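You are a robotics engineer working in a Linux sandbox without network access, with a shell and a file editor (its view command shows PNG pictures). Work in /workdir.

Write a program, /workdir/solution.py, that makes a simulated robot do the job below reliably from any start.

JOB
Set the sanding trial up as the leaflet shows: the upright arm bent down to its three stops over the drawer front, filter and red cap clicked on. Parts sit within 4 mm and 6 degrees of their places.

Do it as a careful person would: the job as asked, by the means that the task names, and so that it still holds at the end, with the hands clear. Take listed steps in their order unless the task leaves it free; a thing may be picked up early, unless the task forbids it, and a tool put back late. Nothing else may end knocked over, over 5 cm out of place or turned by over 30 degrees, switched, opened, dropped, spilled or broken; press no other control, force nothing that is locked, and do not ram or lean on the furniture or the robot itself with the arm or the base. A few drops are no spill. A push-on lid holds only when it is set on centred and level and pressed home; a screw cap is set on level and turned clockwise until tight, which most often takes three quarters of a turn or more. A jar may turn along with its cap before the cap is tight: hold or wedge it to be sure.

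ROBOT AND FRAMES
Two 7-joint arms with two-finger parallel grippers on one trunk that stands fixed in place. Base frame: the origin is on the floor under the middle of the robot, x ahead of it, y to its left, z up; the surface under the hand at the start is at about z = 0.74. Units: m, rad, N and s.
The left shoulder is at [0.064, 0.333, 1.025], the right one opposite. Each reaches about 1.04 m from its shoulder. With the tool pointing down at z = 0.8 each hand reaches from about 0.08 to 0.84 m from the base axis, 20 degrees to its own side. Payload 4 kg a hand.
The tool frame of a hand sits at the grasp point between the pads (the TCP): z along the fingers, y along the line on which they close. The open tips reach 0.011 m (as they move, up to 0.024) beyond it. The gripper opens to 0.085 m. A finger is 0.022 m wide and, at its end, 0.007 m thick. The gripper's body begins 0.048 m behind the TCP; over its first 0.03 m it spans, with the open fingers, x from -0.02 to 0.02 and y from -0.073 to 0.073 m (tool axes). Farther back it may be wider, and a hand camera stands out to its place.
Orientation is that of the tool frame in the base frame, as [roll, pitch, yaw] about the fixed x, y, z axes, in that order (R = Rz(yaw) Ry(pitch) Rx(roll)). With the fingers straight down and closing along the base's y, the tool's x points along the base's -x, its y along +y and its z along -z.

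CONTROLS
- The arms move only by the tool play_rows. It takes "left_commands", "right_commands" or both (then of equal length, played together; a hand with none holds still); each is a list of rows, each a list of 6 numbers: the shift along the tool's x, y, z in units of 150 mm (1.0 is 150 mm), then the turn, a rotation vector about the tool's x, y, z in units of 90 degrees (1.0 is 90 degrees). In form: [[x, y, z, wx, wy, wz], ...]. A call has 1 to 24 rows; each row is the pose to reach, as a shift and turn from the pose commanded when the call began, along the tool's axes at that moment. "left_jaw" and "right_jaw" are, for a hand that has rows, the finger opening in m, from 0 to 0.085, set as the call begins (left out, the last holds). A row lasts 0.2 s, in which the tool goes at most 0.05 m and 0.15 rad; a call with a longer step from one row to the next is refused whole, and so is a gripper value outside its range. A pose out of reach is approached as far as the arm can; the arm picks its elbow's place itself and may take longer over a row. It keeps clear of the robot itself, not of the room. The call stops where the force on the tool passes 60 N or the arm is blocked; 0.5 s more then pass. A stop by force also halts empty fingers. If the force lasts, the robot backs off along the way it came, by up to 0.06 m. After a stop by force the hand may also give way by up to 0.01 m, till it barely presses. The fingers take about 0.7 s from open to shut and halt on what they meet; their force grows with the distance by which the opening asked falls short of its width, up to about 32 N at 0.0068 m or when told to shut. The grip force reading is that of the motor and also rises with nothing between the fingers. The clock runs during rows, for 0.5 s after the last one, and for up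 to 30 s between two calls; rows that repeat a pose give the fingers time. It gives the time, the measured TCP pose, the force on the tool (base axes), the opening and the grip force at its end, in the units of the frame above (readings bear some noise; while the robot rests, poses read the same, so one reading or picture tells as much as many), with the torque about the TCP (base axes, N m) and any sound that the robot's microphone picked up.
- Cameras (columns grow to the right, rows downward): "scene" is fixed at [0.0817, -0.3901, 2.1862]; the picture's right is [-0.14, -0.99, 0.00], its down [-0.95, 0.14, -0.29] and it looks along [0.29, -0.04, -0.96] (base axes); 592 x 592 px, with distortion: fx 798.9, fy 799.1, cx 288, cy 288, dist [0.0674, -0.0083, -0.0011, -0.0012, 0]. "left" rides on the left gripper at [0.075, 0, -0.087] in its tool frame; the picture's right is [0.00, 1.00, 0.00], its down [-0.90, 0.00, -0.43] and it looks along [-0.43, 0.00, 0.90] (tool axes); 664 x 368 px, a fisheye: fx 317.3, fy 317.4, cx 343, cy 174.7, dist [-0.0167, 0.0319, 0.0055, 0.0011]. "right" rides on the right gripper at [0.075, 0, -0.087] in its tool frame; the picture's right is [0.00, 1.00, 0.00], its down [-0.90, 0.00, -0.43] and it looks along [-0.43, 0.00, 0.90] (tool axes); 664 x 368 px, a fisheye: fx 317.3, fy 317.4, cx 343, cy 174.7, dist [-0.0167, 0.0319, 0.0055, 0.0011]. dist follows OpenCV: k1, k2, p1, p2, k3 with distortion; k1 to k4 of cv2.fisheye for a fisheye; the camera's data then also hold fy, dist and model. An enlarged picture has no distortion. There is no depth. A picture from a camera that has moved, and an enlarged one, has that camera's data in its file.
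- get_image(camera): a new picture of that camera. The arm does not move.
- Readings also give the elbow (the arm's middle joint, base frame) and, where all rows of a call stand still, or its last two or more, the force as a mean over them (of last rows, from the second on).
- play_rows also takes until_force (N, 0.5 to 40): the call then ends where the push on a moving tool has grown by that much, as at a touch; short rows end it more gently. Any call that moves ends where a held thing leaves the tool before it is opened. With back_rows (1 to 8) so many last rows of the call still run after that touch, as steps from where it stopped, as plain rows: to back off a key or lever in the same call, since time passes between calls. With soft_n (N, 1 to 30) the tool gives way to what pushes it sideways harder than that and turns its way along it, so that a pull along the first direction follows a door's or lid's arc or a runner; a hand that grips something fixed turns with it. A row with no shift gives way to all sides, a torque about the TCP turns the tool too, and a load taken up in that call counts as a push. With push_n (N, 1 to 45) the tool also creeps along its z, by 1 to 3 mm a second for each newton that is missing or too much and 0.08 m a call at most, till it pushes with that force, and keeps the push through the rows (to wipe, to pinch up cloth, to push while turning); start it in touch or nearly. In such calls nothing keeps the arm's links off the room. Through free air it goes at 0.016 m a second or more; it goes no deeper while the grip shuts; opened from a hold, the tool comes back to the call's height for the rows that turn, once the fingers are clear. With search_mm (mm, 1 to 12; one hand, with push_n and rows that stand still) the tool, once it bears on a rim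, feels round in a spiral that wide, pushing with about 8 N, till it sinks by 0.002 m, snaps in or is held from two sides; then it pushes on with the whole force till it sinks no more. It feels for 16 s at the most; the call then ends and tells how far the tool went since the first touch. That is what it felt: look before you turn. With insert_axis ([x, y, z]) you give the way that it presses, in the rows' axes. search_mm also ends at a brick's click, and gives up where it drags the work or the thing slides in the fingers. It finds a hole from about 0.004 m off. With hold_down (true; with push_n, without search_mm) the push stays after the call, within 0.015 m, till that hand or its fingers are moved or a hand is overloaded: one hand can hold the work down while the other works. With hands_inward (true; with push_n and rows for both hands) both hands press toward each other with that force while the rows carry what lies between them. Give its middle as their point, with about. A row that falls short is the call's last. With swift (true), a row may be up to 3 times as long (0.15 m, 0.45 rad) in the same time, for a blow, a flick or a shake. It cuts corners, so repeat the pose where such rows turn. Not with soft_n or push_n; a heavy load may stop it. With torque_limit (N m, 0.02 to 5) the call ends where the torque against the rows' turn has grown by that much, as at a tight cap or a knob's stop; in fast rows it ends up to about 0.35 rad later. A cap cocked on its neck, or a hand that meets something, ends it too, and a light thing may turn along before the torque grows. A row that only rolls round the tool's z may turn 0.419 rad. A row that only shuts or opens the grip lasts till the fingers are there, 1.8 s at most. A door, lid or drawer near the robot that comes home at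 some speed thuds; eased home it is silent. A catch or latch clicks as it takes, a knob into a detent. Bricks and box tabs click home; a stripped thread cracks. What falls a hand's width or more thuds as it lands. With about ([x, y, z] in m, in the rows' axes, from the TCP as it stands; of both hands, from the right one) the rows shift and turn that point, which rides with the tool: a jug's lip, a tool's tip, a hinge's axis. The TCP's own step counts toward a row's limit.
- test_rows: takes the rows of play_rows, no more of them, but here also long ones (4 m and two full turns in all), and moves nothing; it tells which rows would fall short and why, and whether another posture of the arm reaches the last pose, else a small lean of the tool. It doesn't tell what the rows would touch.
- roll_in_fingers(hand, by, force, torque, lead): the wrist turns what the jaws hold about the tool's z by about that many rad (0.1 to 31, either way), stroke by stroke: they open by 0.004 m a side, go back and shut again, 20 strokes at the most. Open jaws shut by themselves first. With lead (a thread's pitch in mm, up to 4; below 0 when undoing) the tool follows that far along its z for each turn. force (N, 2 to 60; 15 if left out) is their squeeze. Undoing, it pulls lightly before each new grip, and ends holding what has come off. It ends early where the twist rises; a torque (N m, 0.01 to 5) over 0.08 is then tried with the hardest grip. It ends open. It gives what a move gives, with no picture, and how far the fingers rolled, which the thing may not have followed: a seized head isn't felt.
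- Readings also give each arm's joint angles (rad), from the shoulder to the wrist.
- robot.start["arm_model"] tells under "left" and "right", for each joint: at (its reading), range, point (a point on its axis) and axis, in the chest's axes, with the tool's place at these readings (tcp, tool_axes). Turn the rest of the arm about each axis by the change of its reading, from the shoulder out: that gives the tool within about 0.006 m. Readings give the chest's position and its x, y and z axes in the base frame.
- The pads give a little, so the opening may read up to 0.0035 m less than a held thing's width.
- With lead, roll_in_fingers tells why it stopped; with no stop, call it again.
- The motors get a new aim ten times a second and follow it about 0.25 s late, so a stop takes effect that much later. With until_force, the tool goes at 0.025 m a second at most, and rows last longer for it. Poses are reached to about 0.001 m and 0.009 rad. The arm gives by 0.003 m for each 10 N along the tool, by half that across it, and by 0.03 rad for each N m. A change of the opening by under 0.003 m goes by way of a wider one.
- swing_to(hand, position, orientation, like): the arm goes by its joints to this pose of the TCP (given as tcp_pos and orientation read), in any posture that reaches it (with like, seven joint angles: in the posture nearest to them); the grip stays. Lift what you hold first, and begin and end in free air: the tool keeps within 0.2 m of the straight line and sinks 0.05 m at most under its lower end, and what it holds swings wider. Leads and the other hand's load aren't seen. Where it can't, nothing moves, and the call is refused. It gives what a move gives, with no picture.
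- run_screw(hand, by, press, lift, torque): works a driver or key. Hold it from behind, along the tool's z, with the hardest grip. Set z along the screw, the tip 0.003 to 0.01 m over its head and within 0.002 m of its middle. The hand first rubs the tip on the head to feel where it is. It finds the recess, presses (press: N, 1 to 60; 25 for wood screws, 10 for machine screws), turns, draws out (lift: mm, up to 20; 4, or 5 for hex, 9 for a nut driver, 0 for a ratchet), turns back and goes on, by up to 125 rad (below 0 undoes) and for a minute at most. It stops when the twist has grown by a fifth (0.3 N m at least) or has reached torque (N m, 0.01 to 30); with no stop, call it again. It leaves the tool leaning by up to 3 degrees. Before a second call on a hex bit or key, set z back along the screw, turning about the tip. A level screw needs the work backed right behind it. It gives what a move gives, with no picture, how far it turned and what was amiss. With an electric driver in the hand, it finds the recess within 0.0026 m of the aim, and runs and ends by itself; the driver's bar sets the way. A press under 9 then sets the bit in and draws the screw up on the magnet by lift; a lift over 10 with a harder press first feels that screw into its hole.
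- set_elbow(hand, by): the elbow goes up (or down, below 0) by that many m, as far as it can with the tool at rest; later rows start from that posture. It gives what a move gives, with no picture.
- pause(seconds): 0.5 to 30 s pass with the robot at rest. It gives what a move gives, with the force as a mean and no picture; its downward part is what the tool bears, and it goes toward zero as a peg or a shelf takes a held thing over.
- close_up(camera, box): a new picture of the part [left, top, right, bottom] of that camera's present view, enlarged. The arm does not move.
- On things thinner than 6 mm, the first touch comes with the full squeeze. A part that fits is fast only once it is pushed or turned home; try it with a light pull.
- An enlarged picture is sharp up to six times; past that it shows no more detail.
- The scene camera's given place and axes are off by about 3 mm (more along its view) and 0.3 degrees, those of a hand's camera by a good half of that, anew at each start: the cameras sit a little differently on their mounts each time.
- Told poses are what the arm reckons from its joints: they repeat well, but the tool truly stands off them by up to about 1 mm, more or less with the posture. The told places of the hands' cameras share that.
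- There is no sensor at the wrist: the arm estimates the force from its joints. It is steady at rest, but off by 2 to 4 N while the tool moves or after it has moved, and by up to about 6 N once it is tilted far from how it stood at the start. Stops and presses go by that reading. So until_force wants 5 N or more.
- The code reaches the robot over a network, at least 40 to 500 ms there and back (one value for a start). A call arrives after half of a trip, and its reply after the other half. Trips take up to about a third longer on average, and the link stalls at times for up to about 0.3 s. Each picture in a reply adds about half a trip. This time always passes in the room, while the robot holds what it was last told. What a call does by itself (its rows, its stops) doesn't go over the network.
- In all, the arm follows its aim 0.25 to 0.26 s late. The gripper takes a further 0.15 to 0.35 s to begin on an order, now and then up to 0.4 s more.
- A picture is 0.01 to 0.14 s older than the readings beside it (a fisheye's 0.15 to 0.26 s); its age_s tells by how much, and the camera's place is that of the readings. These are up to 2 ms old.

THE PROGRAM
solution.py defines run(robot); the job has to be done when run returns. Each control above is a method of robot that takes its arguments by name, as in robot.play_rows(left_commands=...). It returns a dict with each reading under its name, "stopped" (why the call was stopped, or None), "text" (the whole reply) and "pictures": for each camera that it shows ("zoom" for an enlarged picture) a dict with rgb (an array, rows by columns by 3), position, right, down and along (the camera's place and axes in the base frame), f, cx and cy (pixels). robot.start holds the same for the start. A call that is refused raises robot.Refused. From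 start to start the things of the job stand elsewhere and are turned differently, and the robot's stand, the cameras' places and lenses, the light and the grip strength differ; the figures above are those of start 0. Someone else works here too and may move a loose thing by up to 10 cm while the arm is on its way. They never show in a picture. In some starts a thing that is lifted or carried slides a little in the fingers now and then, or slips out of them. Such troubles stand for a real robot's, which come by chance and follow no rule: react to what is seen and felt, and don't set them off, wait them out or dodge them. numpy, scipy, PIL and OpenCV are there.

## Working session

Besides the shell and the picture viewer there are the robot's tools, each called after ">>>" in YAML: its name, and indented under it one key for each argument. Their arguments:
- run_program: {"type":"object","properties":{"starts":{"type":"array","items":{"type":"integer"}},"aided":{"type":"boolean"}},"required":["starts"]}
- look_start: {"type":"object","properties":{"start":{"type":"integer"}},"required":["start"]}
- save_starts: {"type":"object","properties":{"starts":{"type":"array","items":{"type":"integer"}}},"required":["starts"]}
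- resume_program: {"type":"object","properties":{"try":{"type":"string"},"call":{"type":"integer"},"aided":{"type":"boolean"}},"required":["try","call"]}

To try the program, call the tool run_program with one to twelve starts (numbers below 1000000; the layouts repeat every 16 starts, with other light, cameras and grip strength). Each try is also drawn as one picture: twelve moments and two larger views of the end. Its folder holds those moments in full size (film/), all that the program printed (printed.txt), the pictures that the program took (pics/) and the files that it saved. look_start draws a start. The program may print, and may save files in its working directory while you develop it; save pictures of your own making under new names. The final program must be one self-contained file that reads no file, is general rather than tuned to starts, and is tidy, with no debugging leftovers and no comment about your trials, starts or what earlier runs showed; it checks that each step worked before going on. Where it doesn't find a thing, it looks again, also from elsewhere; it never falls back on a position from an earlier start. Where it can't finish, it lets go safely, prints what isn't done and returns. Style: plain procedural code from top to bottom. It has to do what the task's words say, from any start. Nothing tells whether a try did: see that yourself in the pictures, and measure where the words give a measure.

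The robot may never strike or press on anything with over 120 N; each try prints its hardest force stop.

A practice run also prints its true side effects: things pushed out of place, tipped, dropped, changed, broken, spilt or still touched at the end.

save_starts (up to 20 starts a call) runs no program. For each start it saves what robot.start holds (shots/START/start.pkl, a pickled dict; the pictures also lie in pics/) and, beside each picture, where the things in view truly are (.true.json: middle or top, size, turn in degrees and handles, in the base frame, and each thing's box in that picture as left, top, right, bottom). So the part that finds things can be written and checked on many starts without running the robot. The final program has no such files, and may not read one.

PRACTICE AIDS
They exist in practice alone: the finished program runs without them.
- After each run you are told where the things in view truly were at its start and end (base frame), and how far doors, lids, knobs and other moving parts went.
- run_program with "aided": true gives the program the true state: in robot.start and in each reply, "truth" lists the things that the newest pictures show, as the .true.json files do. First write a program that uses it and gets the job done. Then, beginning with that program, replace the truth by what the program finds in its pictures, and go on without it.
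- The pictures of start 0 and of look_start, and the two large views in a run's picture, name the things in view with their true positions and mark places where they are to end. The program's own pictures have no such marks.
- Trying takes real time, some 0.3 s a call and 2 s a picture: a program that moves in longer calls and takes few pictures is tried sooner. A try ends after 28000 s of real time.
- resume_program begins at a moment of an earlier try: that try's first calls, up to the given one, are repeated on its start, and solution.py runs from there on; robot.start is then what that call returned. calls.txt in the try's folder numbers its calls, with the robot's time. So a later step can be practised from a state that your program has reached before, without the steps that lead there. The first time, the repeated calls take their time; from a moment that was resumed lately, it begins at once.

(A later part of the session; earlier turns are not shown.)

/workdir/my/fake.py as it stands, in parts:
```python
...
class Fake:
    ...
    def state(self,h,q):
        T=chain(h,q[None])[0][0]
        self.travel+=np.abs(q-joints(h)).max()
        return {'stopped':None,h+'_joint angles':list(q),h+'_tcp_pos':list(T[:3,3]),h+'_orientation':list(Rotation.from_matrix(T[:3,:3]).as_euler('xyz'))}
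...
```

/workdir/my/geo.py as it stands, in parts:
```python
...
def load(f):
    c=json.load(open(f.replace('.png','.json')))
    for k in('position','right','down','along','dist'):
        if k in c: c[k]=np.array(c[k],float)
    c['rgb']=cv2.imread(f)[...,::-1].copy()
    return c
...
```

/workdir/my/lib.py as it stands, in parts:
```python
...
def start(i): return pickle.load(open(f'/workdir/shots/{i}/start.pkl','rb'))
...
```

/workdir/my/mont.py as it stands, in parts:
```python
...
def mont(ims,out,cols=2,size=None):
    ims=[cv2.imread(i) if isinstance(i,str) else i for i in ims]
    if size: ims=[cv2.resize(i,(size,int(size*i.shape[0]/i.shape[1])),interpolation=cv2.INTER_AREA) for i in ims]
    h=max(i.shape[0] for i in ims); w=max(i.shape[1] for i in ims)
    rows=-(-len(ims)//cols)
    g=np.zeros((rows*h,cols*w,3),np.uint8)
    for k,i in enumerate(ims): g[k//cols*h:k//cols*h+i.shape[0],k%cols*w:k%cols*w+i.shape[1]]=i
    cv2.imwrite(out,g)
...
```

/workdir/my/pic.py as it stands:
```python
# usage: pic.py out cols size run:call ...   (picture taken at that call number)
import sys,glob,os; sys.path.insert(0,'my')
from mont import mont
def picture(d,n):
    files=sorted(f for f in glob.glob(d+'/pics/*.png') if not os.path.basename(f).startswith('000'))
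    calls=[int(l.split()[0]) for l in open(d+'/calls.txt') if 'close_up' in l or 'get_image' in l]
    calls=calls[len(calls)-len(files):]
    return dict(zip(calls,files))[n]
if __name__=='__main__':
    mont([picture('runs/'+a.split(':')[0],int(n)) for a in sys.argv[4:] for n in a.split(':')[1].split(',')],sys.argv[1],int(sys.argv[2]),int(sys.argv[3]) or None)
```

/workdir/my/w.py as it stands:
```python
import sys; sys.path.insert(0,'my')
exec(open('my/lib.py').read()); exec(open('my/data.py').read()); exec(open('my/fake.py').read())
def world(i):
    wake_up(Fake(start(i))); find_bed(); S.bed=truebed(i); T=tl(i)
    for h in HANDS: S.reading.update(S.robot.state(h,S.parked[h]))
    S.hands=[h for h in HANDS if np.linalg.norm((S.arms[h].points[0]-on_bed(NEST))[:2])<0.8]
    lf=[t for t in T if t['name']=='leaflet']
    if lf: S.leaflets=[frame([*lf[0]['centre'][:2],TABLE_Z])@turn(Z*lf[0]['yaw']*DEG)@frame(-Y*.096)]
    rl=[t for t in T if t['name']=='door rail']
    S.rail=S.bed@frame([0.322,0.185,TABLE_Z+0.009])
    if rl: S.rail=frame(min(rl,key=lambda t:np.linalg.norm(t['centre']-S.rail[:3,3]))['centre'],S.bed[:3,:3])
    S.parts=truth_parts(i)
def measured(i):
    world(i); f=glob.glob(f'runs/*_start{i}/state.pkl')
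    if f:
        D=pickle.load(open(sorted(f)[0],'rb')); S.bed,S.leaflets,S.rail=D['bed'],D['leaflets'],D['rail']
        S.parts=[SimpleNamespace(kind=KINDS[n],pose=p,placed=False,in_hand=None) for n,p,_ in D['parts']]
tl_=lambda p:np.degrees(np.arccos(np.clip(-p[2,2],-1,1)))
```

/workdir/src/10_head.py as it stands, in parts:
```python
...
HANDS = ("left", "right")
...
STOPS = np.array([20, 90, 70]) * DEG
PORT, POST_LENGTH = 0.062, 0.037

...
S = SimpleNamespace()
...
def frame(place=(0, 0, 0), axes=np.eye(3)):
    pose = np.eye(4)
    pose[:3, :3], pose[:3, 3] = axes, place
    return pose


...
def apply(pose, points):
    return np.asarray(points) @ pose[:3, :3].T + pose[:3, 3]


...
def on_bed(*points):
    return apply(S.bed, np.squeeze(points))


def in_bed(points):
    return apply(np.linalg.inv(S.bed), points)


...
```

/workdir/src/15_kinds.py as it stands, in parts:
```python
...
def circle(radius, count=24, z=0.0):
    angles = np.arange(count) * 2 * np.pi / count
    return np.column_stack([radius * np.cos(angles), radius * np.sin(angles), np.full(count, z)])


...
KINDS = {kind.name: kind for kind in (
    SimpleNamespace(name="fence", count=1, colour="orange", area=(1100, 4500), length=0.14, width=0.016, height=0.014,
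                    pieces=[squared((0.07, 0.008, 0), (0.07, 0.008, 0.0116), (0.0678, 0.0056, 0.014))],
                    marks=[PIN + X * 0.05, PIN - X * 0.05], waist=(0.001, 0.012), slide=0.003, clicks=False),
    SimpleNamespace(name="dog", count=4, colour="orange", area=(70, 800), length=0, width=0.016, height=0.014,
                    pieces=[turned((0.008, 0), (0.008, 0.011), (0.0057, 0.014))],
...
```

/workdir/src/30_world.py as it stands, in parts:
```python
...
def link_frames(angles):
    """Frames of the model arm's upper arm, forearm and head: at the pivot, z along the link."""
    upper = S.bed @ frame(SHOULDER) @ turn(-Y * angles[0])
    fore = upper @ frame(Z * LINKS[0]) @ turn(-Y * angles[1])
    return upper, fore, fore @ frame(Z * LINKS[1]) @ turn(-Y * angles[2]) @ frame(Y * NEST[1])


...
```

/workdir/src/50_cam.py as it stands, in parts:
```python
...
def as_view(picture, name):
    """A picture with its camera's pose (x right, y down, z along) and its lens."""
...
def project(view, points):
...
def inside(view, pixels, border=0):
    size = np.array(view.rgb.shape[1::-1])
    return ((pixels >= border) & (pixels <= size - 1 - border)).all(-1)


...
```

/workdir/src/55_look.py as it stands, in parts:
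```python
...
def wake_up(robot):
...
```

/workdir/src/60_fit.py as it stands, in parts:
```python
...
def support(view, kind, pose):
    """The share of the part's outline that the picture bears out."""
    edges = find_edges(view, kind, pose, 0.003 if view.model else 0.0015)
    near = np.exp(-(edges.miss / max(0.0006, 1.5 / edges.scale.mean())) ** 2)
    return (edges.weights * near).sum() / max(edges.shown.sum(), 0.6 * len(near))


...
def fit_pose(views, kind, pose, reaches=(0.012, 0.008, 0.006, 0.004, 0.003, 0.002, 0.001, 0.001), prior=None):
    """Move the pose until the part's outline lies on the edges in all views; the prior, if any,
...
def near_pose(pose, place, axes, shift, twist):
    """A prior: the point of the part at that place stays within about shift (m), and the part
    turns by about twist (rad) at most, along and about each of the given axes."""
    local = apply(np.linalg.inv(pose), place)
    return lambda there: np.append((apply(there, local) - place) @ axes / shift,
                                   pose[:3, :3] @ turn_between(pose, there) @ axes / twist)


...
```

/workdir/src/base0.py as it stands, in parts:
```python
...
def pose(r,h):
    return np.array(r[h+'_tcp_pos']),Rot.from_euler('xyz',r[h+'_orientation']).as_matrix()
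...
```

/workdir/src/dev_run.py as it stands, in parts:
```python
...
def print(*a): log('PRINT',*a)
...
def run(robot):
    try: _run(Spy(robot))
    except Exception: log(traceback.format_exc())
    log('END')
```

```bash
cd /workdir && grep -n -B12 -A3 "REFUSED" runs/012_start3/log.txt | head -60 | cut -c1-260; echo; grep -n -A22 "BEND 0" runs/012_start6/log.txt | cut -c1-260 | head -90
```

```text
174-[  534|  339] #143 swing_to right [0.699 0.188 1.121] q [ 0.76  0.8   0.13  0.67  0.02  0.94 -0.18] dq 0.04   4.4s
175-[  539|  342] #144 swing_to right [ 0.64  -0.057  0.861] q [ 0.33  1.06  0.    0.74 -0.24  1.46 -1.07] dq 0.02   5.2s
176-[  542|  346] #145 play_rows right n1 {'right_jaw': 0.023} at [0.1771 0.1606 0.8606] F [0.9, -0.5, -0.6] open 0.0223 grip 0.0   2.9s
177-[  544|  347] #146 play_rows right n3 {} at [0.1773 0.1598 0.8132] F [1.2, -0.1, -0.9] open 0.0223 grip 0.1   1.8s
178-[  545|  348] #147 close_up right    1.9s
179-[  545|  348]   GLANCE dog tool [-0.6 -0.3  0.2] bed [-0.7 -0.3 -0. ] rot [ 0.  0. -0.] sup 0.99
180-[  546|  348] #148 play_rows right n1 {} at [0.1763 0.1591 0.8127] F [0.1, -0.8, -0.4] open 0.0223 grip 0.0   1.0s
181-[  549|  349] #149 play_rows right n7 {'until_force': 7} at [0.1705 0.1536 0.7797] F [1.6, 0.0, 0.7] open 0.0223 grip 0.1   2.9s
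182-[  549|  351]   FEEL short 0.6
183-[  552|  351] #150 play_rows right n1 {'right_jaw': 0.007000000000000001} at [0.1706 0.1536 0.7799] F [1.3, 0.0, 0.7] open 0.0161 grip 28.2   2.8s
184-[  555|  353] #151 play_rows right n6 {} at [0.1707 0.1531 0.8747] F [0.5, 0.3, -0.6] open 0.0161 grip 28.2   3.1s
185-[  563|  355] #152 swing_to right [0.695 0.053 1.279] q [ 0.26  0.86 -0.32  0.11 -0.35  1.55 -0.75] dq 0.06   6.0s
186:[  563|  359] #153 swing_to REFUSED it found no way there; nothing moved
187-[  563|  359] PRINT Trying again: a swing was refused (it found no way there; nothing moved)
188:[  564|  359] #154 swing_to REFUSED it found no way there; nothing moved
189-[  564|  359] PRINT Trying again: a swing was refused (it found no way there; nothing moved)
190:[  566|  359] #155 swing_to REFUSED it found no way there; nothing moved
191-[  566|  359] PRINT Trying again: a swing was refused (it found no way there; nothing moved)
192:[  567|  359] #156 swing_to REFUSED it found no way there; nothing moved
193-[  567|  359] PRINT Trying again: a swing was refused (it found no way there; nothing moved)
194:[  568|  359] #157 swing_to REFUSED it found no way there; nothing moved
195-[  568|  359] PRINT Trying again: a swing was refused (it found no way there; nothing moved)
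196:[  569|  359] #158 swing_to REFUSED it found no way there; nothing moved
197-[  569|  359] PRINT Trying again: a swing was refused (it found no way there; nothing moved)
198:[  570|  359] #159 swing_to REFUSED it found no way there; nothing moved
199-[  570|  359] PRINT Trying again: a swing was refused (it found no way there; nothing moved)
200:[  571|  359] #160 swing_to REFUSED it found no way there; nothing moved
201-[  571|  359] PRINT Trying again: a swing was refused (it found no way there; nothing moved)
202:[  572|  359] #161 swing_to REFUSED it found no way there; nothing moved
203-[  572|  359] PRINT Trying again: a swing was refused (it found no way there; nothing moved)
204:[  574|  359] #162 swing_to REFUSED it found no way there; nothing moved
205-[  574|  359] PRINT Trying again: a swing was refused (it found no way there; nothing moved)
206:[  575|  359] #163 swing_to REFUSED it found no way there; nothing moved
207-[  575|  359] PRINT Trying again: a swing was refused (it found no way there; nothing moved)
208:[  576|  359] #164 swing_to REFUSED it found no way there; nothing moved
209-[  576|  359] PRINT Trying again: a swing was refused (it found no way there; nothing moved)
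210:[  578|  359] #165 swing_to REFUSED it found no way there; nothing moved
211-[  578|  359] PRINT Trying again: a swing was refused (it found no way there; nothing moved)
212:[  579|  359] #166 swing_to REFUSED it found no way there; nothing moved
213-[  579|  359] PRINT Trying again: a swing was refused (it found no way there; nothing moved)
214:[  580|  359] #167 swing_to REFUSED it found no way there; nothing moved
215-[  580|  359] PRINT Trying again: a swing was refused (it found no way there; nothing moved)
216-[  580|  359] PRINT Not done: dog
217-[  587|  359] #168 swing_to right [ 0.601 -0.415  1.264] q [-0.37  0.43 -0.13  0.68 -0.2   1.73 -0.35] dq 0.00   6.4s

359:[ 1025|  638] BEND 0
360-[ 1034|  638] #278 swing_to right [ 0.662 -0.72   1.354] q [-0.28  0.61  0.64  0.39 -0.17  1.35 -1.52] dq 0.06   5.6s
361-[ 1036|  644] #279 swing_to right [ 0.469 -0.832  1.022] q [-0.79  0.82  0.59  0.79 -0.66  1.57 -1.37] dq 0.00   2.5s
362-[ 1038|  646] #280 swing_to right [ 0.439 -0.769  0.929] q [-1.12  0.93  0.14  1.   -0.73  1.59 -1.51] dq 0.01   2.1s
363-[ 1040|  649] #281 swing_to right [ 0.425 -0.707  0.954] q [-1.46  1.05 -0.3   1.21 -0.81  1.62 -1.65] dq 0.03   2.1s
364-[ 1042|  651] #282 play_rows right n1 {'right_jaw': 0.0} at [0.2185 0.0206 0.955 ] F [-0.4, 0.9, -1.8] open 0.0 grip 23.9   1.6s
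365-[ 1048|  652] #283 play_rows right n24 {'until_force': 15} at [0.1361 0.0212 0.962 ] F [-4.1, -2.3, -1.6] open 0.0 grip 24.1   6.3s
366-[ 1050|  658] #284 play_rows right n1 {'until_force': 15} at [0.1327 0.0213 0.9616] F [-3.7, -2.9, 0.3] open 0.0 grip 23.6   1.6s
367-[ 1057|  659] #285 play_rows right n15 {'until_force': 7} at [0.1119 0.0204 0.9618] F [0.1, -1.4, -1.2] open 0.0 grip 23.5 stopped in row 15 (right hand): the force on the tool changed by as much as was asked; the commanded pose now lies on the row's line,
368-[ 1058|  663] #286 play_rows right n3 {} at [0.1545 0.0208 0.9759] F [-0.7, 2.2, -2.7] open 0.0 grip 24.5   1.5s
369-[ 1058|  664] PRINT Trying again: the model arm's joint was not felt at its stop
370-[ 1058|  664] BEND 1
371-[ 1063|  664] #287 swing_to right [ 0.523 -0.66   1.093] q [-1.1   0.49  0.    1.55 -1.1   1.25 -0.98] dq 0.01   4.0s
372-[ 1064|  668] #288 play_rows right n1 {'right_jaw': 0.0} at [0.1174 0.0564 1.0936] F [-0.1, -1.6, -2.8] open 0.0 grip 23.9   1.0s
373-[ 1074|  669] #289 play_rows right n24 {'until_force': 15} at [0.0169 0.0562 1.0644] F [-4.0, -0.7, 1.0] open 0.0 grip 24.0   9.5s
374-[ 1087|  675] #290 play_rows right n24 {'until_force': 15} at [-0.0521  0.0565  0.987 ] F [-1.2, -1.1, -0.1] open 0.0 grip 24.1   13.0s
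375-[ 1091|  680] #291 play_rows right n7 {'until_force': 15} at [-0.06    0.0568  0.9538] F [-2.2, 0.0, -0.4] open 0.0 grip 24.1   4.8s
376-[ 1099|  682] #292 play_rows right n14 {'until_force': 7} at [-0.0611  0.0567  0.9381] F [-2.2, 0.1, -0.2] open 0.0 grip 24.2 stopped in row 13 (right hand): the force on the tool changed by as much as was asked; the commanded pose now lies on the row's li
377-[ 1100|  686] #293 play_rows right n3 {} at [-0.0757  0.0575  0.9792] F [-2.7, 0.2, 0.1] open 0.0 grip 24.0   1.6s
378-[ 1100|  687] BEND 2
379-[ 1106|  687] #294 swing_to right [ 0.567 -0.486  1.004] q [-0.06  0.5   0.62  1.45 -0.59  1.24 -1.43] dq 0.02   4.2s
380-[ 1109|  691] #295 swing_to right [ 0.573 -0.476  0.971] q [-0.14  0.41  0.62  2.04 -1.44  0.85 -0.74] dq 0.03   3.3s
381-[ 1110|  695] #296 play_rows right n1 {'right_jaw': 0.0} at [-0.0493 -0.0387  0.9713] F [-2.6, 0.1, -3.5] open 0.0 grip 24.2   0.8s
```

```bash
cd /workdir && ls runs/012_start6 | head -40; cat runs/012_start6/printed.txt | head -30; ls start0/pics; cat start0/pics/000_scene.json
```

```text
calls.txt
ck_105.pkl
ck_123.pkl
ck_144.pkl
ck_164.pkl
ck_202.pkl
ck_235.pkl
ck_258.pkl
ck_277.pkl
ck_286.pkl
ck_293.pkl
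ck_300.pkl
ck_332.pkl
ck_396.pkl
ck_465.pkl
ck_539.pkl
ck_605.pkl
ck_681.pkl
ck_744.pkl
ck_79.pkl
ck_823.pkl
ck_896.pkl
ck_97.pkl
film
film.png
glances.pkl
log.txt
pics
printed.txt
solution.py
state.pkl
000_left.json
000_left.png
000_right.json
000_right.png
000_scene.json
000_scene.png
{"position": [0.0817, -0.3901, 2.1862], "right": [-0.1414, -0.99, 0.0], "down": [-0.948, 0.1354, -0.2882], "along": [0.2853, -0.0407, -0.9576], "f": 798.9, "cx": 288.0, "cy": 288.0, "fy": 799.1, "dist": [0.0674, -0.0083, -0.0011, -0.0012, 0], "model": "radial", "age_s": 0.094}
```

```bash
cd /workdir && sed -n 1,12p runs/012_start3/calls.txt | cut -c1-300; sed -n 152,155p runs/012_start3/calls.txt | cut -c1-400; python3 - <<'E'
import pickle
d=pickle.load(open('shots/3/start.pkl','rb'))
print(d['arm_model']['right']['range'])
E
sed -n 381,420p runs/012_start6/log.txt | cut -c1-330
```

```text
1 4.0 s swing_to
2 9.9 s swing_to
3 14.3 s swing_to
4 18.7 s swing_to
5 23.5 s swing_to
6 27.2 s swing_to
7 30.2 s swing_to
8 30.3 s close_up
9 35.8 s swing_to
10 35.8 s close_up
11 44.0 s swing_to
12 44.1 s close_up
152 358.8 s swing_to
153 366.7 s swing_to
154 369.3 s swing_to
[[-3.05433, 3.05433], [-2.19911, 2.19911], [-3.05433, 3.05433], [0.03491, 2.53073], [-3.05433, 3.05433], [-2.04204, 2.04204], [-3.05433, 3.05433]]
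[ 1110|  695] #296 play_rows right n1 {'right_jaw': 0.0} at [-0.0493 -0.0387  0.9713] F [-2.6, 0.1, -3.5] open 0.0 grip 24.2   0.8s
[ 1119|  696] #297 play_rows right n24 {'until_force': 15} at [-0.1139 -0.038   0.9119] F [-2.8, -1.2, 1.8] open 0.0 grip 24.3   9.4s
[ 1125|  701] #298 play_rows right n9 {'until_force': 15} at [-0.1107 -0.0373  0.8832] F [-3.0, 0.8, 1.7] open 0.0 grip 24.0   5.9s
[ 1130|  704] #299 play_rows right n13 {'until_force': 7} at [-0.105  -0.0376  0.87  ] F [-2.0, 0.6, -0.2] open 0.0 grip 24.1 stopped in row 12 (right hand): the force on the tool changed by as much as was asked; the commanded pose now lies on the row's line, as far along as the tool got  5.1s
[ 1132|  707] #300 play_rows right n3 {} at [-0.1054 -0.0378  0.9145] F [-0.9, 1.1, -2.6] open 0.0 grip 24.5   1.7s
[ 1132|  708] CARRY filter
[ 1133|  708] PICK filter [0.1864 0.0981 0.7766] right final 0>0 tip [ 0.  0. 28.] w 31.0
[ 1136|  708] #301 swing_to right [ 0.623 -0.479  0.995] q [ 0.34  0.7   0.95  1.28 -0.43  1.21 -1.86] dq 0.01   2.8s
[ 1140|  711] #302 swing_to right [ 0.541 -0.681  1.044] q [-0.37  0.72  0.56  0.88 -0.3   1.57 -1.73] dq 0.00   4.1s
[ 1142|  714] #303 swing_to right [ 0.503 -0.739  0.863] q [-0.59  0.86  0.34  1.16 -0.28  1.17 -1.7 ] dq 0.01   1.7s
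[ 1143|  716] #304 play_rows right n1 {'right_jaw': 0.038} at [0.1865 0.0977 0.8635] F [-2.0, 0.2, -0.9] open 0.0381 grip 0.2   1.5s
[ 1145|  718] #305 play_rows right n2 {} at [0.1867 0.0974 0.8373] F [-1.1, -0.6, -1.6] open 0.0381 grip 0.0   1.3s
[ 1146|  719] #306 play_rows right n1 {} at [0.1861 0.0989 0.8379] F [-0.7, -1.4, -2.3] open 0.0381 grip 0.0   1.2s
[ 1147|  720] #307 play_rows right n1 {} at [0.1865 0.0981 0.838 ] F [-1.2, -1.3, -0.7] open 0.0381 grip 0.1   1.0s
[ 1148|  721] #308 close_up right    1.5s
[ 1148|  721]   GLANCE filter tool [-0.3 -0.1 -0.1] bed [-0.3  0.2  0.1] rot [-0. -0. -0.] sup 0.65
[ 1150|  721] #309 play_rows right n1 {} at [0.1866 0.098  0.838 ] F [-0.4, -1.4, -0.8] open 0.0381 grip 0.1   1.2s
[ 1152|  722] #310 play_rows right n8 {'until_force': 7} at [0.1857 0.0982 0.8025] F [0.0, 1.3, 1.5] open 0.0381 grip 0.1   2.6s
[ 1152|  724]   FEEL short 0.7
[ 1155|  724] #311 play_rows right n1 {'right_jaw': 0.022} at [0.1859 0.0983 0.8031] F [0.4, 0.3, 0.9] open 0.0304 grip 29.8   3.2s
[ 1158|  726] #312 play_rows right n5 {} at [0.1858 0.098  0.8886] F [0.3, -1.5, -0.9] open 0.0304 grip 29.4   2.2s
[ 1163|  728] #313 swing_to right [ 0.501 -0.653  1.036] q [-0.43  0.6   0.41  1.09 -0.22  1.49 -1.83] dq 0.00   4.3s
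[ 1167|  731] #314 swing_to right [ 0.587 -0.393  1.101] q [-0.12  0.54 -0.    0.95  0.    1.65 -1.98] dq 0.00   4.2s
[ 1171|  734] #315 swing_to right [ 0.62  -0.441  0.946] q [-0.2   0.7   0.    1.17 -0.    1.27 -1.9 ] dq 0.01   4.3s
[ 1173|  736] #316 close_up right    1.7s
[ 1173|  736]   GLANCE filter tool [ 0.3 -0.1 -0.3] bed [0.2 0.2 0.3] rot [-0.1 -0.1 -0. ] sup 0.72
[ 1173|  736]   BRING to [-0.1071 -0.03    0.8345] q [-0.2   0.7  -0.    1.17 -0.    1.27 -1.9 ]
[ 1175|  736] #317 play_rows right n3 {} at [-0.1075 -0.0307  0.9004] F [-0.2, 0.0, -1.7] open 0.0304 grip 29.2   2.3s
[ 1177|  738] #318 play_rows right n3 {'until_force': 7} at [-0.1073 -0.0306  0.8974] F [-0.2, -1.4, -1.5] open 0.0304 grip 29.2 stopped in row 3 (right hand): the force on the tool changed by as much as was asked; the commanded pose now lies on the row's line, as far along as the tool got  2.0s
[ 1177|  739]   FEEL short 11.9
[ 1192|  739] #319 play_rows right n8 {'push_n': 20, 'insert_axis': [-0.003999989333341866, 0.003592617120177415, 0.9999855464893284], 'search_mm': 4} at [-0.1001 -0.0302  0.8864] F [-4.0, -0.8, 1.0] open 0.0304 grip 28.6 stopped in row 8 (right hand): it sank and bears again, or is held from two sides; the commanded pose is now
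[ 1192|  747]   PUSH ["right joints allow a turn about the tool's z of: [1.745, -5.585]", 'the right tool went since the first touch: [-0.0051, -0.0054, -0.011]', 'heard: snap', 'stopped in row 8 (right hand): it sank and bears again, or is held from two sides; the commanded pose is now the measured one']
[ 1194|  747] #320 play_rows right n1 {'right_jaw': 0.0394} at [-0.1012 -0.0296  0.8859] F [-1.8, -1.2, -2.0] open 0.04 grip 0.0   1.6s
[ 1195|  748] #321 play_rows right n4 {} at [-0.1008 -0.0298  0.9212] F [-1.6, 0.2, -2.2] open 0.04 grip 0.1   1.3s
[ 1197|  750] #322 close_up right    2.1s
[ 1197|  750]   GLANCE filter tool [3.4 1.2 3.9] bed [ 3.6 -0.3 -3.9] rot [-0.2 -3.3 -0. ] sup 0.33
[ 1198|  750] #323 play_rows right n2 {} at [-0.1081 -0.0309  0.9457] F [-1.6, -1.6, -3.3] open 0.04 grip 0.0   1.3s
[ 1200|  751] #324 swing_to right [ 0.598 -0.426  1.008] q [-0.26  0.57  0.01  1.21 -0.16  1.33 -1.79] dq 0.03   1.6s
[ 1201|  753] #325 swing_to right [ 0.606 -0.467  0.973] q [-0.36  0.63  0.    1.23 -0.22  1.26 -1.67] dq 0.03   1.3s
[ 1203|  754] #326 play_rows right n1 {'right_jaw': 0.085} at [-0.0784 -0.0222  0.9737] F [-0.3, -0.5, -2.9] open 0.0851 grip 0.1   1.6s
```

```bash
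cd /workdir && cat my/fake.py my/lib.py my/data.py my/mont.py; ls runs/012_start6/film
```

```text
# kinematic stand-in for the robot, for testing the planner offline
class Fake:
    class Refused(Exception): pass
    def __init__(self,st): self.start=st; self.calls=[]; self.travel=0
    def state(self,h,q):
        T=chain(h,q[None])[0][0]
        self.travel+=np.abs(q-joints(h)).max()
        return {'stopped':None,h+'_joint angles':list(q),h+'_tcp_pos':list(T[:3,3]),h+'_orientation':list(Rotation.from_matrix(T[:3,:3]).as_euler('xyz'))}
    def swing_to(self,hand,position,orientation,like):
        self.calls.append(('swing',hand,np.round(like,2))); return self.state(hand,np.array(like))
    def play_rows(self,**k):
        h='left' if 'left_commands' in k else 'right'
        T=tool(h); q=joints(h)[None]
        for r in k[h+'_commands']:
            r=np.array(r); q,ok=follow(h,q,(T@frame(r[:3]*.15)@turn(r[3:]*np.pi/2))[None])
        self.calls.append(('rows',h)); r=self.state(h,q[0])
        if h+'_jaw' in k: r[h+'_opening']=k[h+'_jaw']
        return r
import pickle,time,sys,glob,json
from geo import load as loadpic
from tab import load as tl, bedframe
from mont import mont
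for f in sorted(glob.glob('/workdir/src/[0-9]*.py')): exec(compile(open(f).read(),f,'exec'))
np.set_printoptions(precision=4,suppress=True,linewidth=160)
def start(i): return pickle.load(open(f'/workdir/shots/{i}/start.pkl','rb'))
def truebed(i):
    R,o,y=bedframe(tl(i%16))
    if y<-100: o=o+[0.0005,0,0]
    return frame(o,R)
# loads a dev_collect run as views
import pickle,glob,os,re
def load_run(d):
    D=pickle.load(open(d+'/data.pkl','rb'))
    files=sorted(f for f in glob.glob(d+'/pics/*.png') if not os.path.basename(f).startswith('000'))
    calls=[int(l.split()[0]) for l in open(d+'/calls.txt') if 'close_up' in l or 'get_image' in l]
    assert len(calls)==len(files),(len(calls),len(files))
    D['file']=dict(zip(calls,files))
    return D
def view_of(D,n,name=None):
    f=D['file'][n]; name=name or re.findall(r'_(\w+)\.png',os.path.basename(f))[0]
    S.mounts=D['mounts']
    v=as_view(loadpic(f),name); v.file=f
    return v
def whites(D):
    S.bed=D['bed']; wb={}
    for n,si in zip(sorted(D['file']),D['sight']):
        v=view_of(D,n,si[1]); c=np.median(sample(v,v.rgb,apply(S.bed,grid((-.11,.02),(-.06,0),BED_Z,.004))).reshape(-1,3),0)
        wb.setdefault(si[1],[]).append(c)
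    return wb
NAMES={'bench dog':'dog','back fence':'fence','primed drawer front':'drawer front','ring weight':'ring','keeper cap':'cap','dust filter':'filter'}
def overlay(v,kind,pose,crop=True):
    im=v.rgb[...,::-1].copy()
    p,n=outline(v,kind.pieces,pose); px=project(v,apply(pose,p))
    for q in px: cv2.circle(im,tuple((q*16).astype(int)),20,(0,255,0),-1,cv2.LINE_AA,4)
    if crop:
        c=(px.min(0)+px.max(0))/2; h=np.ptp(px,axis=0).max()*.62
        M=np.array([[1,0,h-c[0]],[0,1,h-c[1]]])*(200/h); im=cv2.warpAffine(im,M,(400,400),flags=cv2.INTER_LINEAR)
    return im
def setup(D):
    wb=whites(D); S.greys={h:np.median(c,0)+4 for h,c in wb.items()}
def recal(D):
    S.bed=D['bed']; S.mounts=D['mounts']; S.sightings=[]
    for n,(_,name,told,h,p,f,c) in zip(sorted(D['file']),D['sight']):
        v=view_of(D,n,name); h=h.copy(); h[:,2]=BED_Z; S.sightings.append((v,h,p))
    adjust_cameras(); D['bed']=S.bed
def prep(d):
    D=load_run(d); recal(D); setup(D); S.parts=[]; S.bend=np.zeros(3)
    S.rail=S.bed@frame([0.322,0.185,TABLE_Z+0.009]); S.leaflets=[S.bed@frame([-0.05,0.19,TABLE_Z])]
    return D
def truth_parts(i):
    """parts with poses from the saved truth (orientation of tilted parts guessed)"""
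    out=[]
    for t in tl(i):
        if t['name'] not in NAMES: continue
        k=KINDS[NAMES[t['name']]]; tilt=t['tilt']*DEG; A=turn(Z*t['yaw']*DEG)@turn(X*tilt)
        if k.name=='fence' and tilt<.3: A=turn(Z*t['yaw']*DEG)
        p=frame(t['centre'])@A@frame(-Z*(0 if k.name in('dog','fence') else k.height/2))
        out.append(SimpleNamespace(kind=k,pose=tidy_pose(k,p),placed=False,in_hand=None))
    return out
import cv2,numpy as np,sys
def mont(ims,out,cols=2,size=None):
    ims=[cv2.imread(i) if isinstance(i,str) else i for i in ims]
    if size: ims=[cv2.resize(i,(size,int(size*i.shape[0]/i.shape[1])),interpolation=cv2.INTER_AREA) for i in ims]
    h=max(i.shape[0] for i in ims); w=max(i.shape[1] for i in ims)
    rows=-(-len(ims)//cols)
    g=np.zeros((rows*h,cols*w,3),np.uint8)
    for k,i in enumerate(ims): g[k//cols*h:k//cols*h+i.shape[0],k%cols*w:k%cols*w+i.shape[1]]=i
    cv2.imwrite(out,g)
if __name__=='__main__':
    mont(sys.argv[4:],sys.argv[1],int(sys.argv[2]),int(sys.argv[3]) or None)
00_0s.png
01_55s.png
02_124s.png
03_207s.png
04_338s.png
05_534s.png
06_831s.png
07_1033s.png
08_1276s.png
09_1576s.png
10_2048s.png
11_2497s.png
```

```bash
cd /workdir && grep -n "#319" runs/012_start6/log.txt | cut -c300-700; grep -n "close_up\|FIT" runs/012_start6/log.txt | awk -F'[][]' '$0 ~ /#3[12345]/ || /FIT filter/' | head -20 | cut -c1-200; python3 my/pic.py my/a.png 3 520 012_start6:316,322,327,330
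```

```text
wo sides; the commanded pose is now the measured one {'the right tool went since the first touch': [-0.0051, -0.0054, -0.011], 'heard': 'snap'} 14.7s
33:[  122|   94] #33 close_up right    2.0s
35:[  130|  100] #35 close_up right    2.5s
66:[  214|  154] FIT filter 2 [0.1882 0.0981 0.8006] -> [0.1864 0.0981 0.7766] [0. 0. 1.] score 0.69 lead 0.20
405:[ 1173|  736] #316 close_up right    1.7s
415:[ 1197|  750] #322 close_up right    2.1s
421:[ 1205|  756] #327 close_up right    1.8s
424:[ 1218|  767] #330 close_up right    1.7s
425:[ 1219|  767] FIT filter 2 [-0.1071 -0.03    0.8595] -> [-0.1095 -0.0354  0.867 ] [-0.49 -0.24 -0.84] score 0.30 lead 0.03
427:[ 1225|  772] #332 close_up right    1.7s
428:[ 1227|  772] FIT filter 3 [-0.1071 -0.03    0.8595] -> [-0.1096 -0.0353  0.8673] [-0.49 -0.24 -0.84] score 0.24 lead 0.06
451:[ 1294|  834] #353 close_up right    1.6s
453:[ 1299|  837] #355 close_up right    1.7s
454:[ 1301|  837] FIT filter 2 [ 0.1903 -0.036   0.7952] -> [ 0.209  -0.0422  0.7868] [-0.79  0.    0.61] score 0.23 lead 0.01
480:[ 1380|  905] FIT filter 2 [-0.1413 -0.1163  0.7953] -> [-0.125  -0.0851  0.7607] [-0.93  0.02 -0.36] score 0.29 lead 0.02
483:[ 1388|  911] FIT filter 3 [-0.1413 -0.1163  0.7953] -> [-0.1361 -0.0727  0.7611] [ 0.08 -0.9  -0.43] score 0.20 lead 0.02
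489:[ 1402|  922] FIT filter 2 [-0.1601  0.0087  0.7952] -> [-0.1493 -0.0095  0.7754] [0.83 0.01 0.55] score 0.23 lead 0.04
494:[ 1423|  943] FIT filter 2 [-0.4248 -0.0782  0.7953] -> [-0.4038 -0.1344  0.9026] [-0.98 -0.01  0.18] score -0.07 lead 0.05
500:[ 1440|  958] FIT filter 2 [-0.1677  0.0325  0.7953] -> [-0.1398  0.0384  0.7844] [-0.89 -0.05 -0.46] score 0.19 lead 0.05
511:[ 1465|  978] FIT filter 2 [-0.1356 -0.0524  0.7953] -> [-0.1447 -0.0528  0.7707] [0.83 0.01 0.56] score 0.27 lead 0.06
514:[ 1472|  983] FIT filter 3 [-0.1356 -0.0524  0.7953] -> [-0.1401 -0.0414  0.7672] [ 0.96 -0.05  0.28] score 0.20 lead 0.02
```

View /workdir/my/a.png

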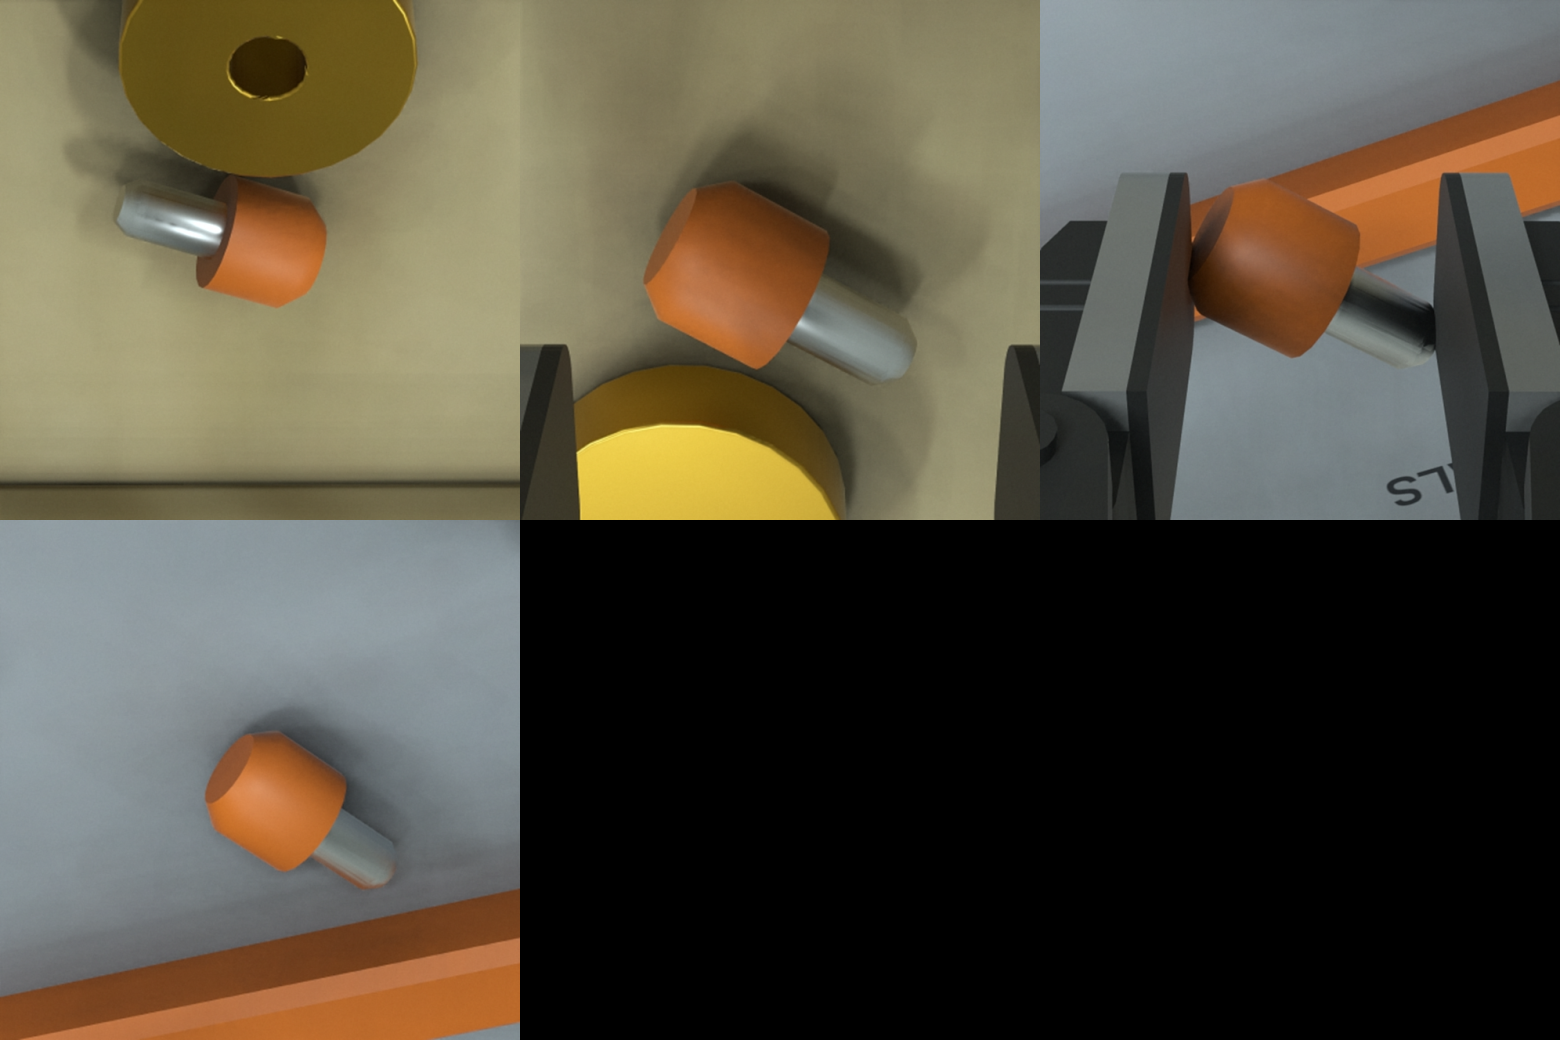

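```bash
cd /workdir && ls runs/012_start6/pics/*.png | wc -l; grep -c "close_up\|get_image" runs/012_start6/calls.txt; ls runs/012_start6/pics | head -8;  ls runs/012_start6/pics | tail -4; grep -n "close_up\|get_image" runs/012_start6/calls.txt | awk '{print NR, $0}' | sed -n 55,75p
```

```text
339
336
000_left.json
000_left.png
000_right.json
000_right.png
000_scene.json
000_scene.png
011_zoom.json
011_zoom.png
993_zoom.json
993_zoom.png
997_zoom.json
997_zoom.png
55 205:205 483.1 s get_image
56 207:207 492.1 s get_image
57 209:209 494.2 s close_up
58 211:211 498.0 s close_up
59 216:216 514.6 s close_up
60 225:225 533.8 s close_up
61 233:233 544.0 s close_up
62 235:235 549.3 s close_up
63 242:242 562.8 s close_up
64 251:251 581.6 s close_up
65 257:257 607.4 s close_up
66 263:263 617.9 s close_up
67 269:269 628.8 s close_up
68 276:276 636.7 s close_up
69 308:308 721.0 s close_up
70 316:316 736.5 s close_up
71 322:322 750.1 s close_up
72 327:327 756.5 s close_up
73 330:330 767.0 s close_up
74 332:332 772.2 s close_up
75 334:334 779.0 s get_image
```

```bash
cd /workdir && python3 - <<'E'
s=open('my/pic.py').read()
s=s.replace("files=sorted(f for f in glob.glob(d+'/pics/*.png') if not os.path.basename(f).startswith('000'))","files=sorted((f for f in glob.glob(d+'/pics/*.png') if not os.path.basename(f).startswith('000')),key=lambda f:int(os.path.basename(f).split('_')[0]))")
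open('my/pic.py','w').write(s)
E
python3 my/pic.py my/a.png 3 520 012_start6:316,322,327,330,332
```

```text
(no output)
```

View /workdir/my/a.png

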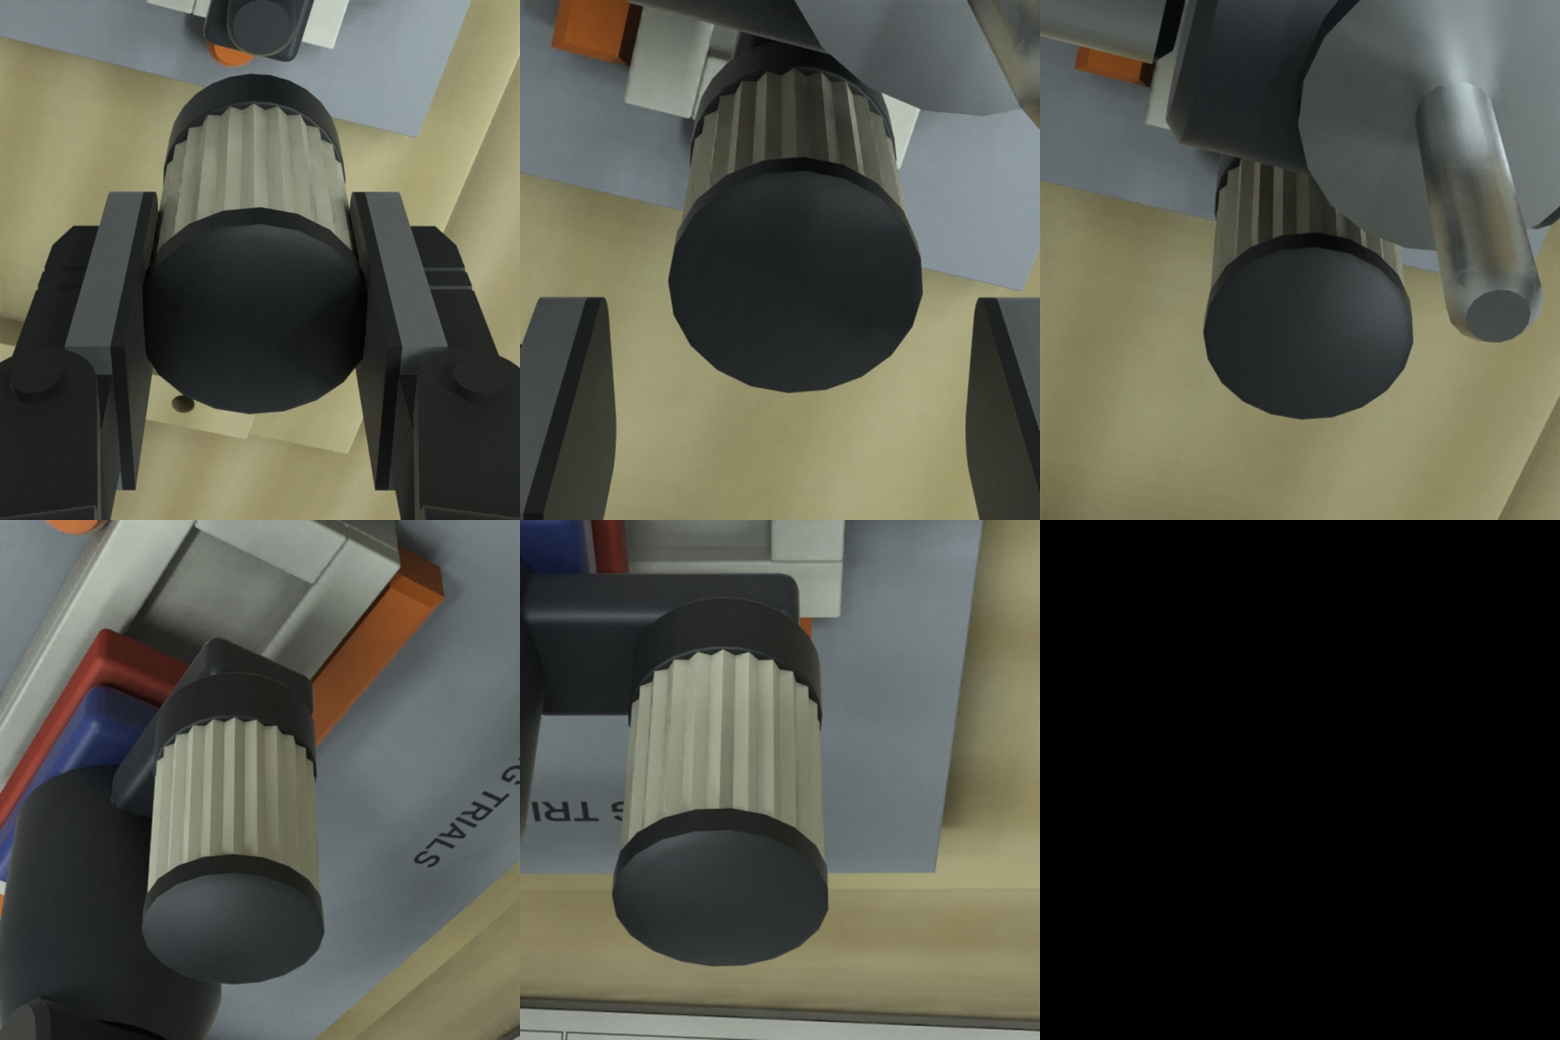

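```bash
cd /workdir && cat >> my/w.py <<'E'
from pic import picture
def restore(run,ck='state.pkl'):
    i=int(run.split('start')[1]); wake_up(Fake(start(i) if os.path.exists(f'shots/{i}') else start(i%16)))
    D=pickle.load(open(f'runs/{run}/{ck}','rb'))
    for k,v in D.items():
        if k not in('parts','truth'): setattr(S,k,v)
    S.parts=[SimpleNamespace(kind=KINDS[n],pose=p,placed=pl,in_hand=None) for n,p,pl in D['parts']]
    for h in HANDS: S.reading.update(S.robot.state(h,S.parked[h]))
    return D
def runview(run,n,hand):
    return as_view(loadpic(picture('runs/'+run,n)),hand)
def draw(v,sets):
    im=v.rgb[...,::-1].copy()
    for P in sets:
        for q in project(v,P): cv2.circle(im,tuple((np.clip(q,-1e3,1e4)*16).astype(int)),24,(0,255,0),-1,cv2.LINE_AA,4)
    return im
E
sed -i 's/^PORT, POST_LENGTH = 0.062, 0.037/PORT, POST_LENGTH = 0.055, 0.037/' src/10_head.py
cat > my/t22.py <<'E'
exec(open('my/w.py').read())
R='012_start6'; restore(R); head=link_frames(STOPS)[2]; print(in_bed(head[:3,3]))
k=KINDS['filter']; pose=frame(on_bed([-.1,-.03,.836]),S.bed[:3,:3])
ims=[]
V=[runview(R,n,'right') for n in (322,327,330,332)]
for v in V: print(support(v,k,pose), support(fit_pose([v],k,pose,(.004,.003,.002,.001,.001),near_pose(pose,pose[:3,3],np.eye(3),[.001,.001,.002],[.05]*3))[1][0],k,pose))
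p,c=fit_pose(V,k,pose); print(in_bed(p[:3,3]),p[:3,2]@S.bed[:3,:3],[support(v,k,p) for v in c])
import glob
cand=[]
for f in sorted(glob.glob(f'runs/{R}/pics/*_zoom.png')):
    n=int(os.path.basename(f).split('_')[0])
    if n<305: continue
    v=as_view(loadpic(f),'right')
    if inside(v,project(v,apply(head,[[0,0,-.061],[0,0,-.024]])),30).all(): cand.append((n,v))
print([n for n,v in cand])
for n,v in cand[:6]:
    ims.append(draw(v,[apply(head,circle(.004,16,-.061)),apply(head,circle(.004,16,-.024)),apply(head,circle(.017,32,-.024)),apply(pose,circle(.015,32,.05))]))
mont(ims,'my/a.png',3,560)
E
export OMP_NUM_THREADS=1 OPENBLAS_NUM_THREADS=1; python3 my/t22.py
```

```text
[-0.0451 -0.03    0.8955]
0.3103088868567116 0.3103088868567116
0.20439855811287108 0.20439855811287108
0.3862671158229242 0.3862671158229242
0.27273098973140564 0.27273098973140564
[-0.0992 -0.03    0.8355] [0.0017 0.004  1.    ] [np.float64(0.5896309255331449), np.float64(0.47699338338527814), np.float64(0.41673964902496574), np.float64(0.5328300247962443)]
[375]
```

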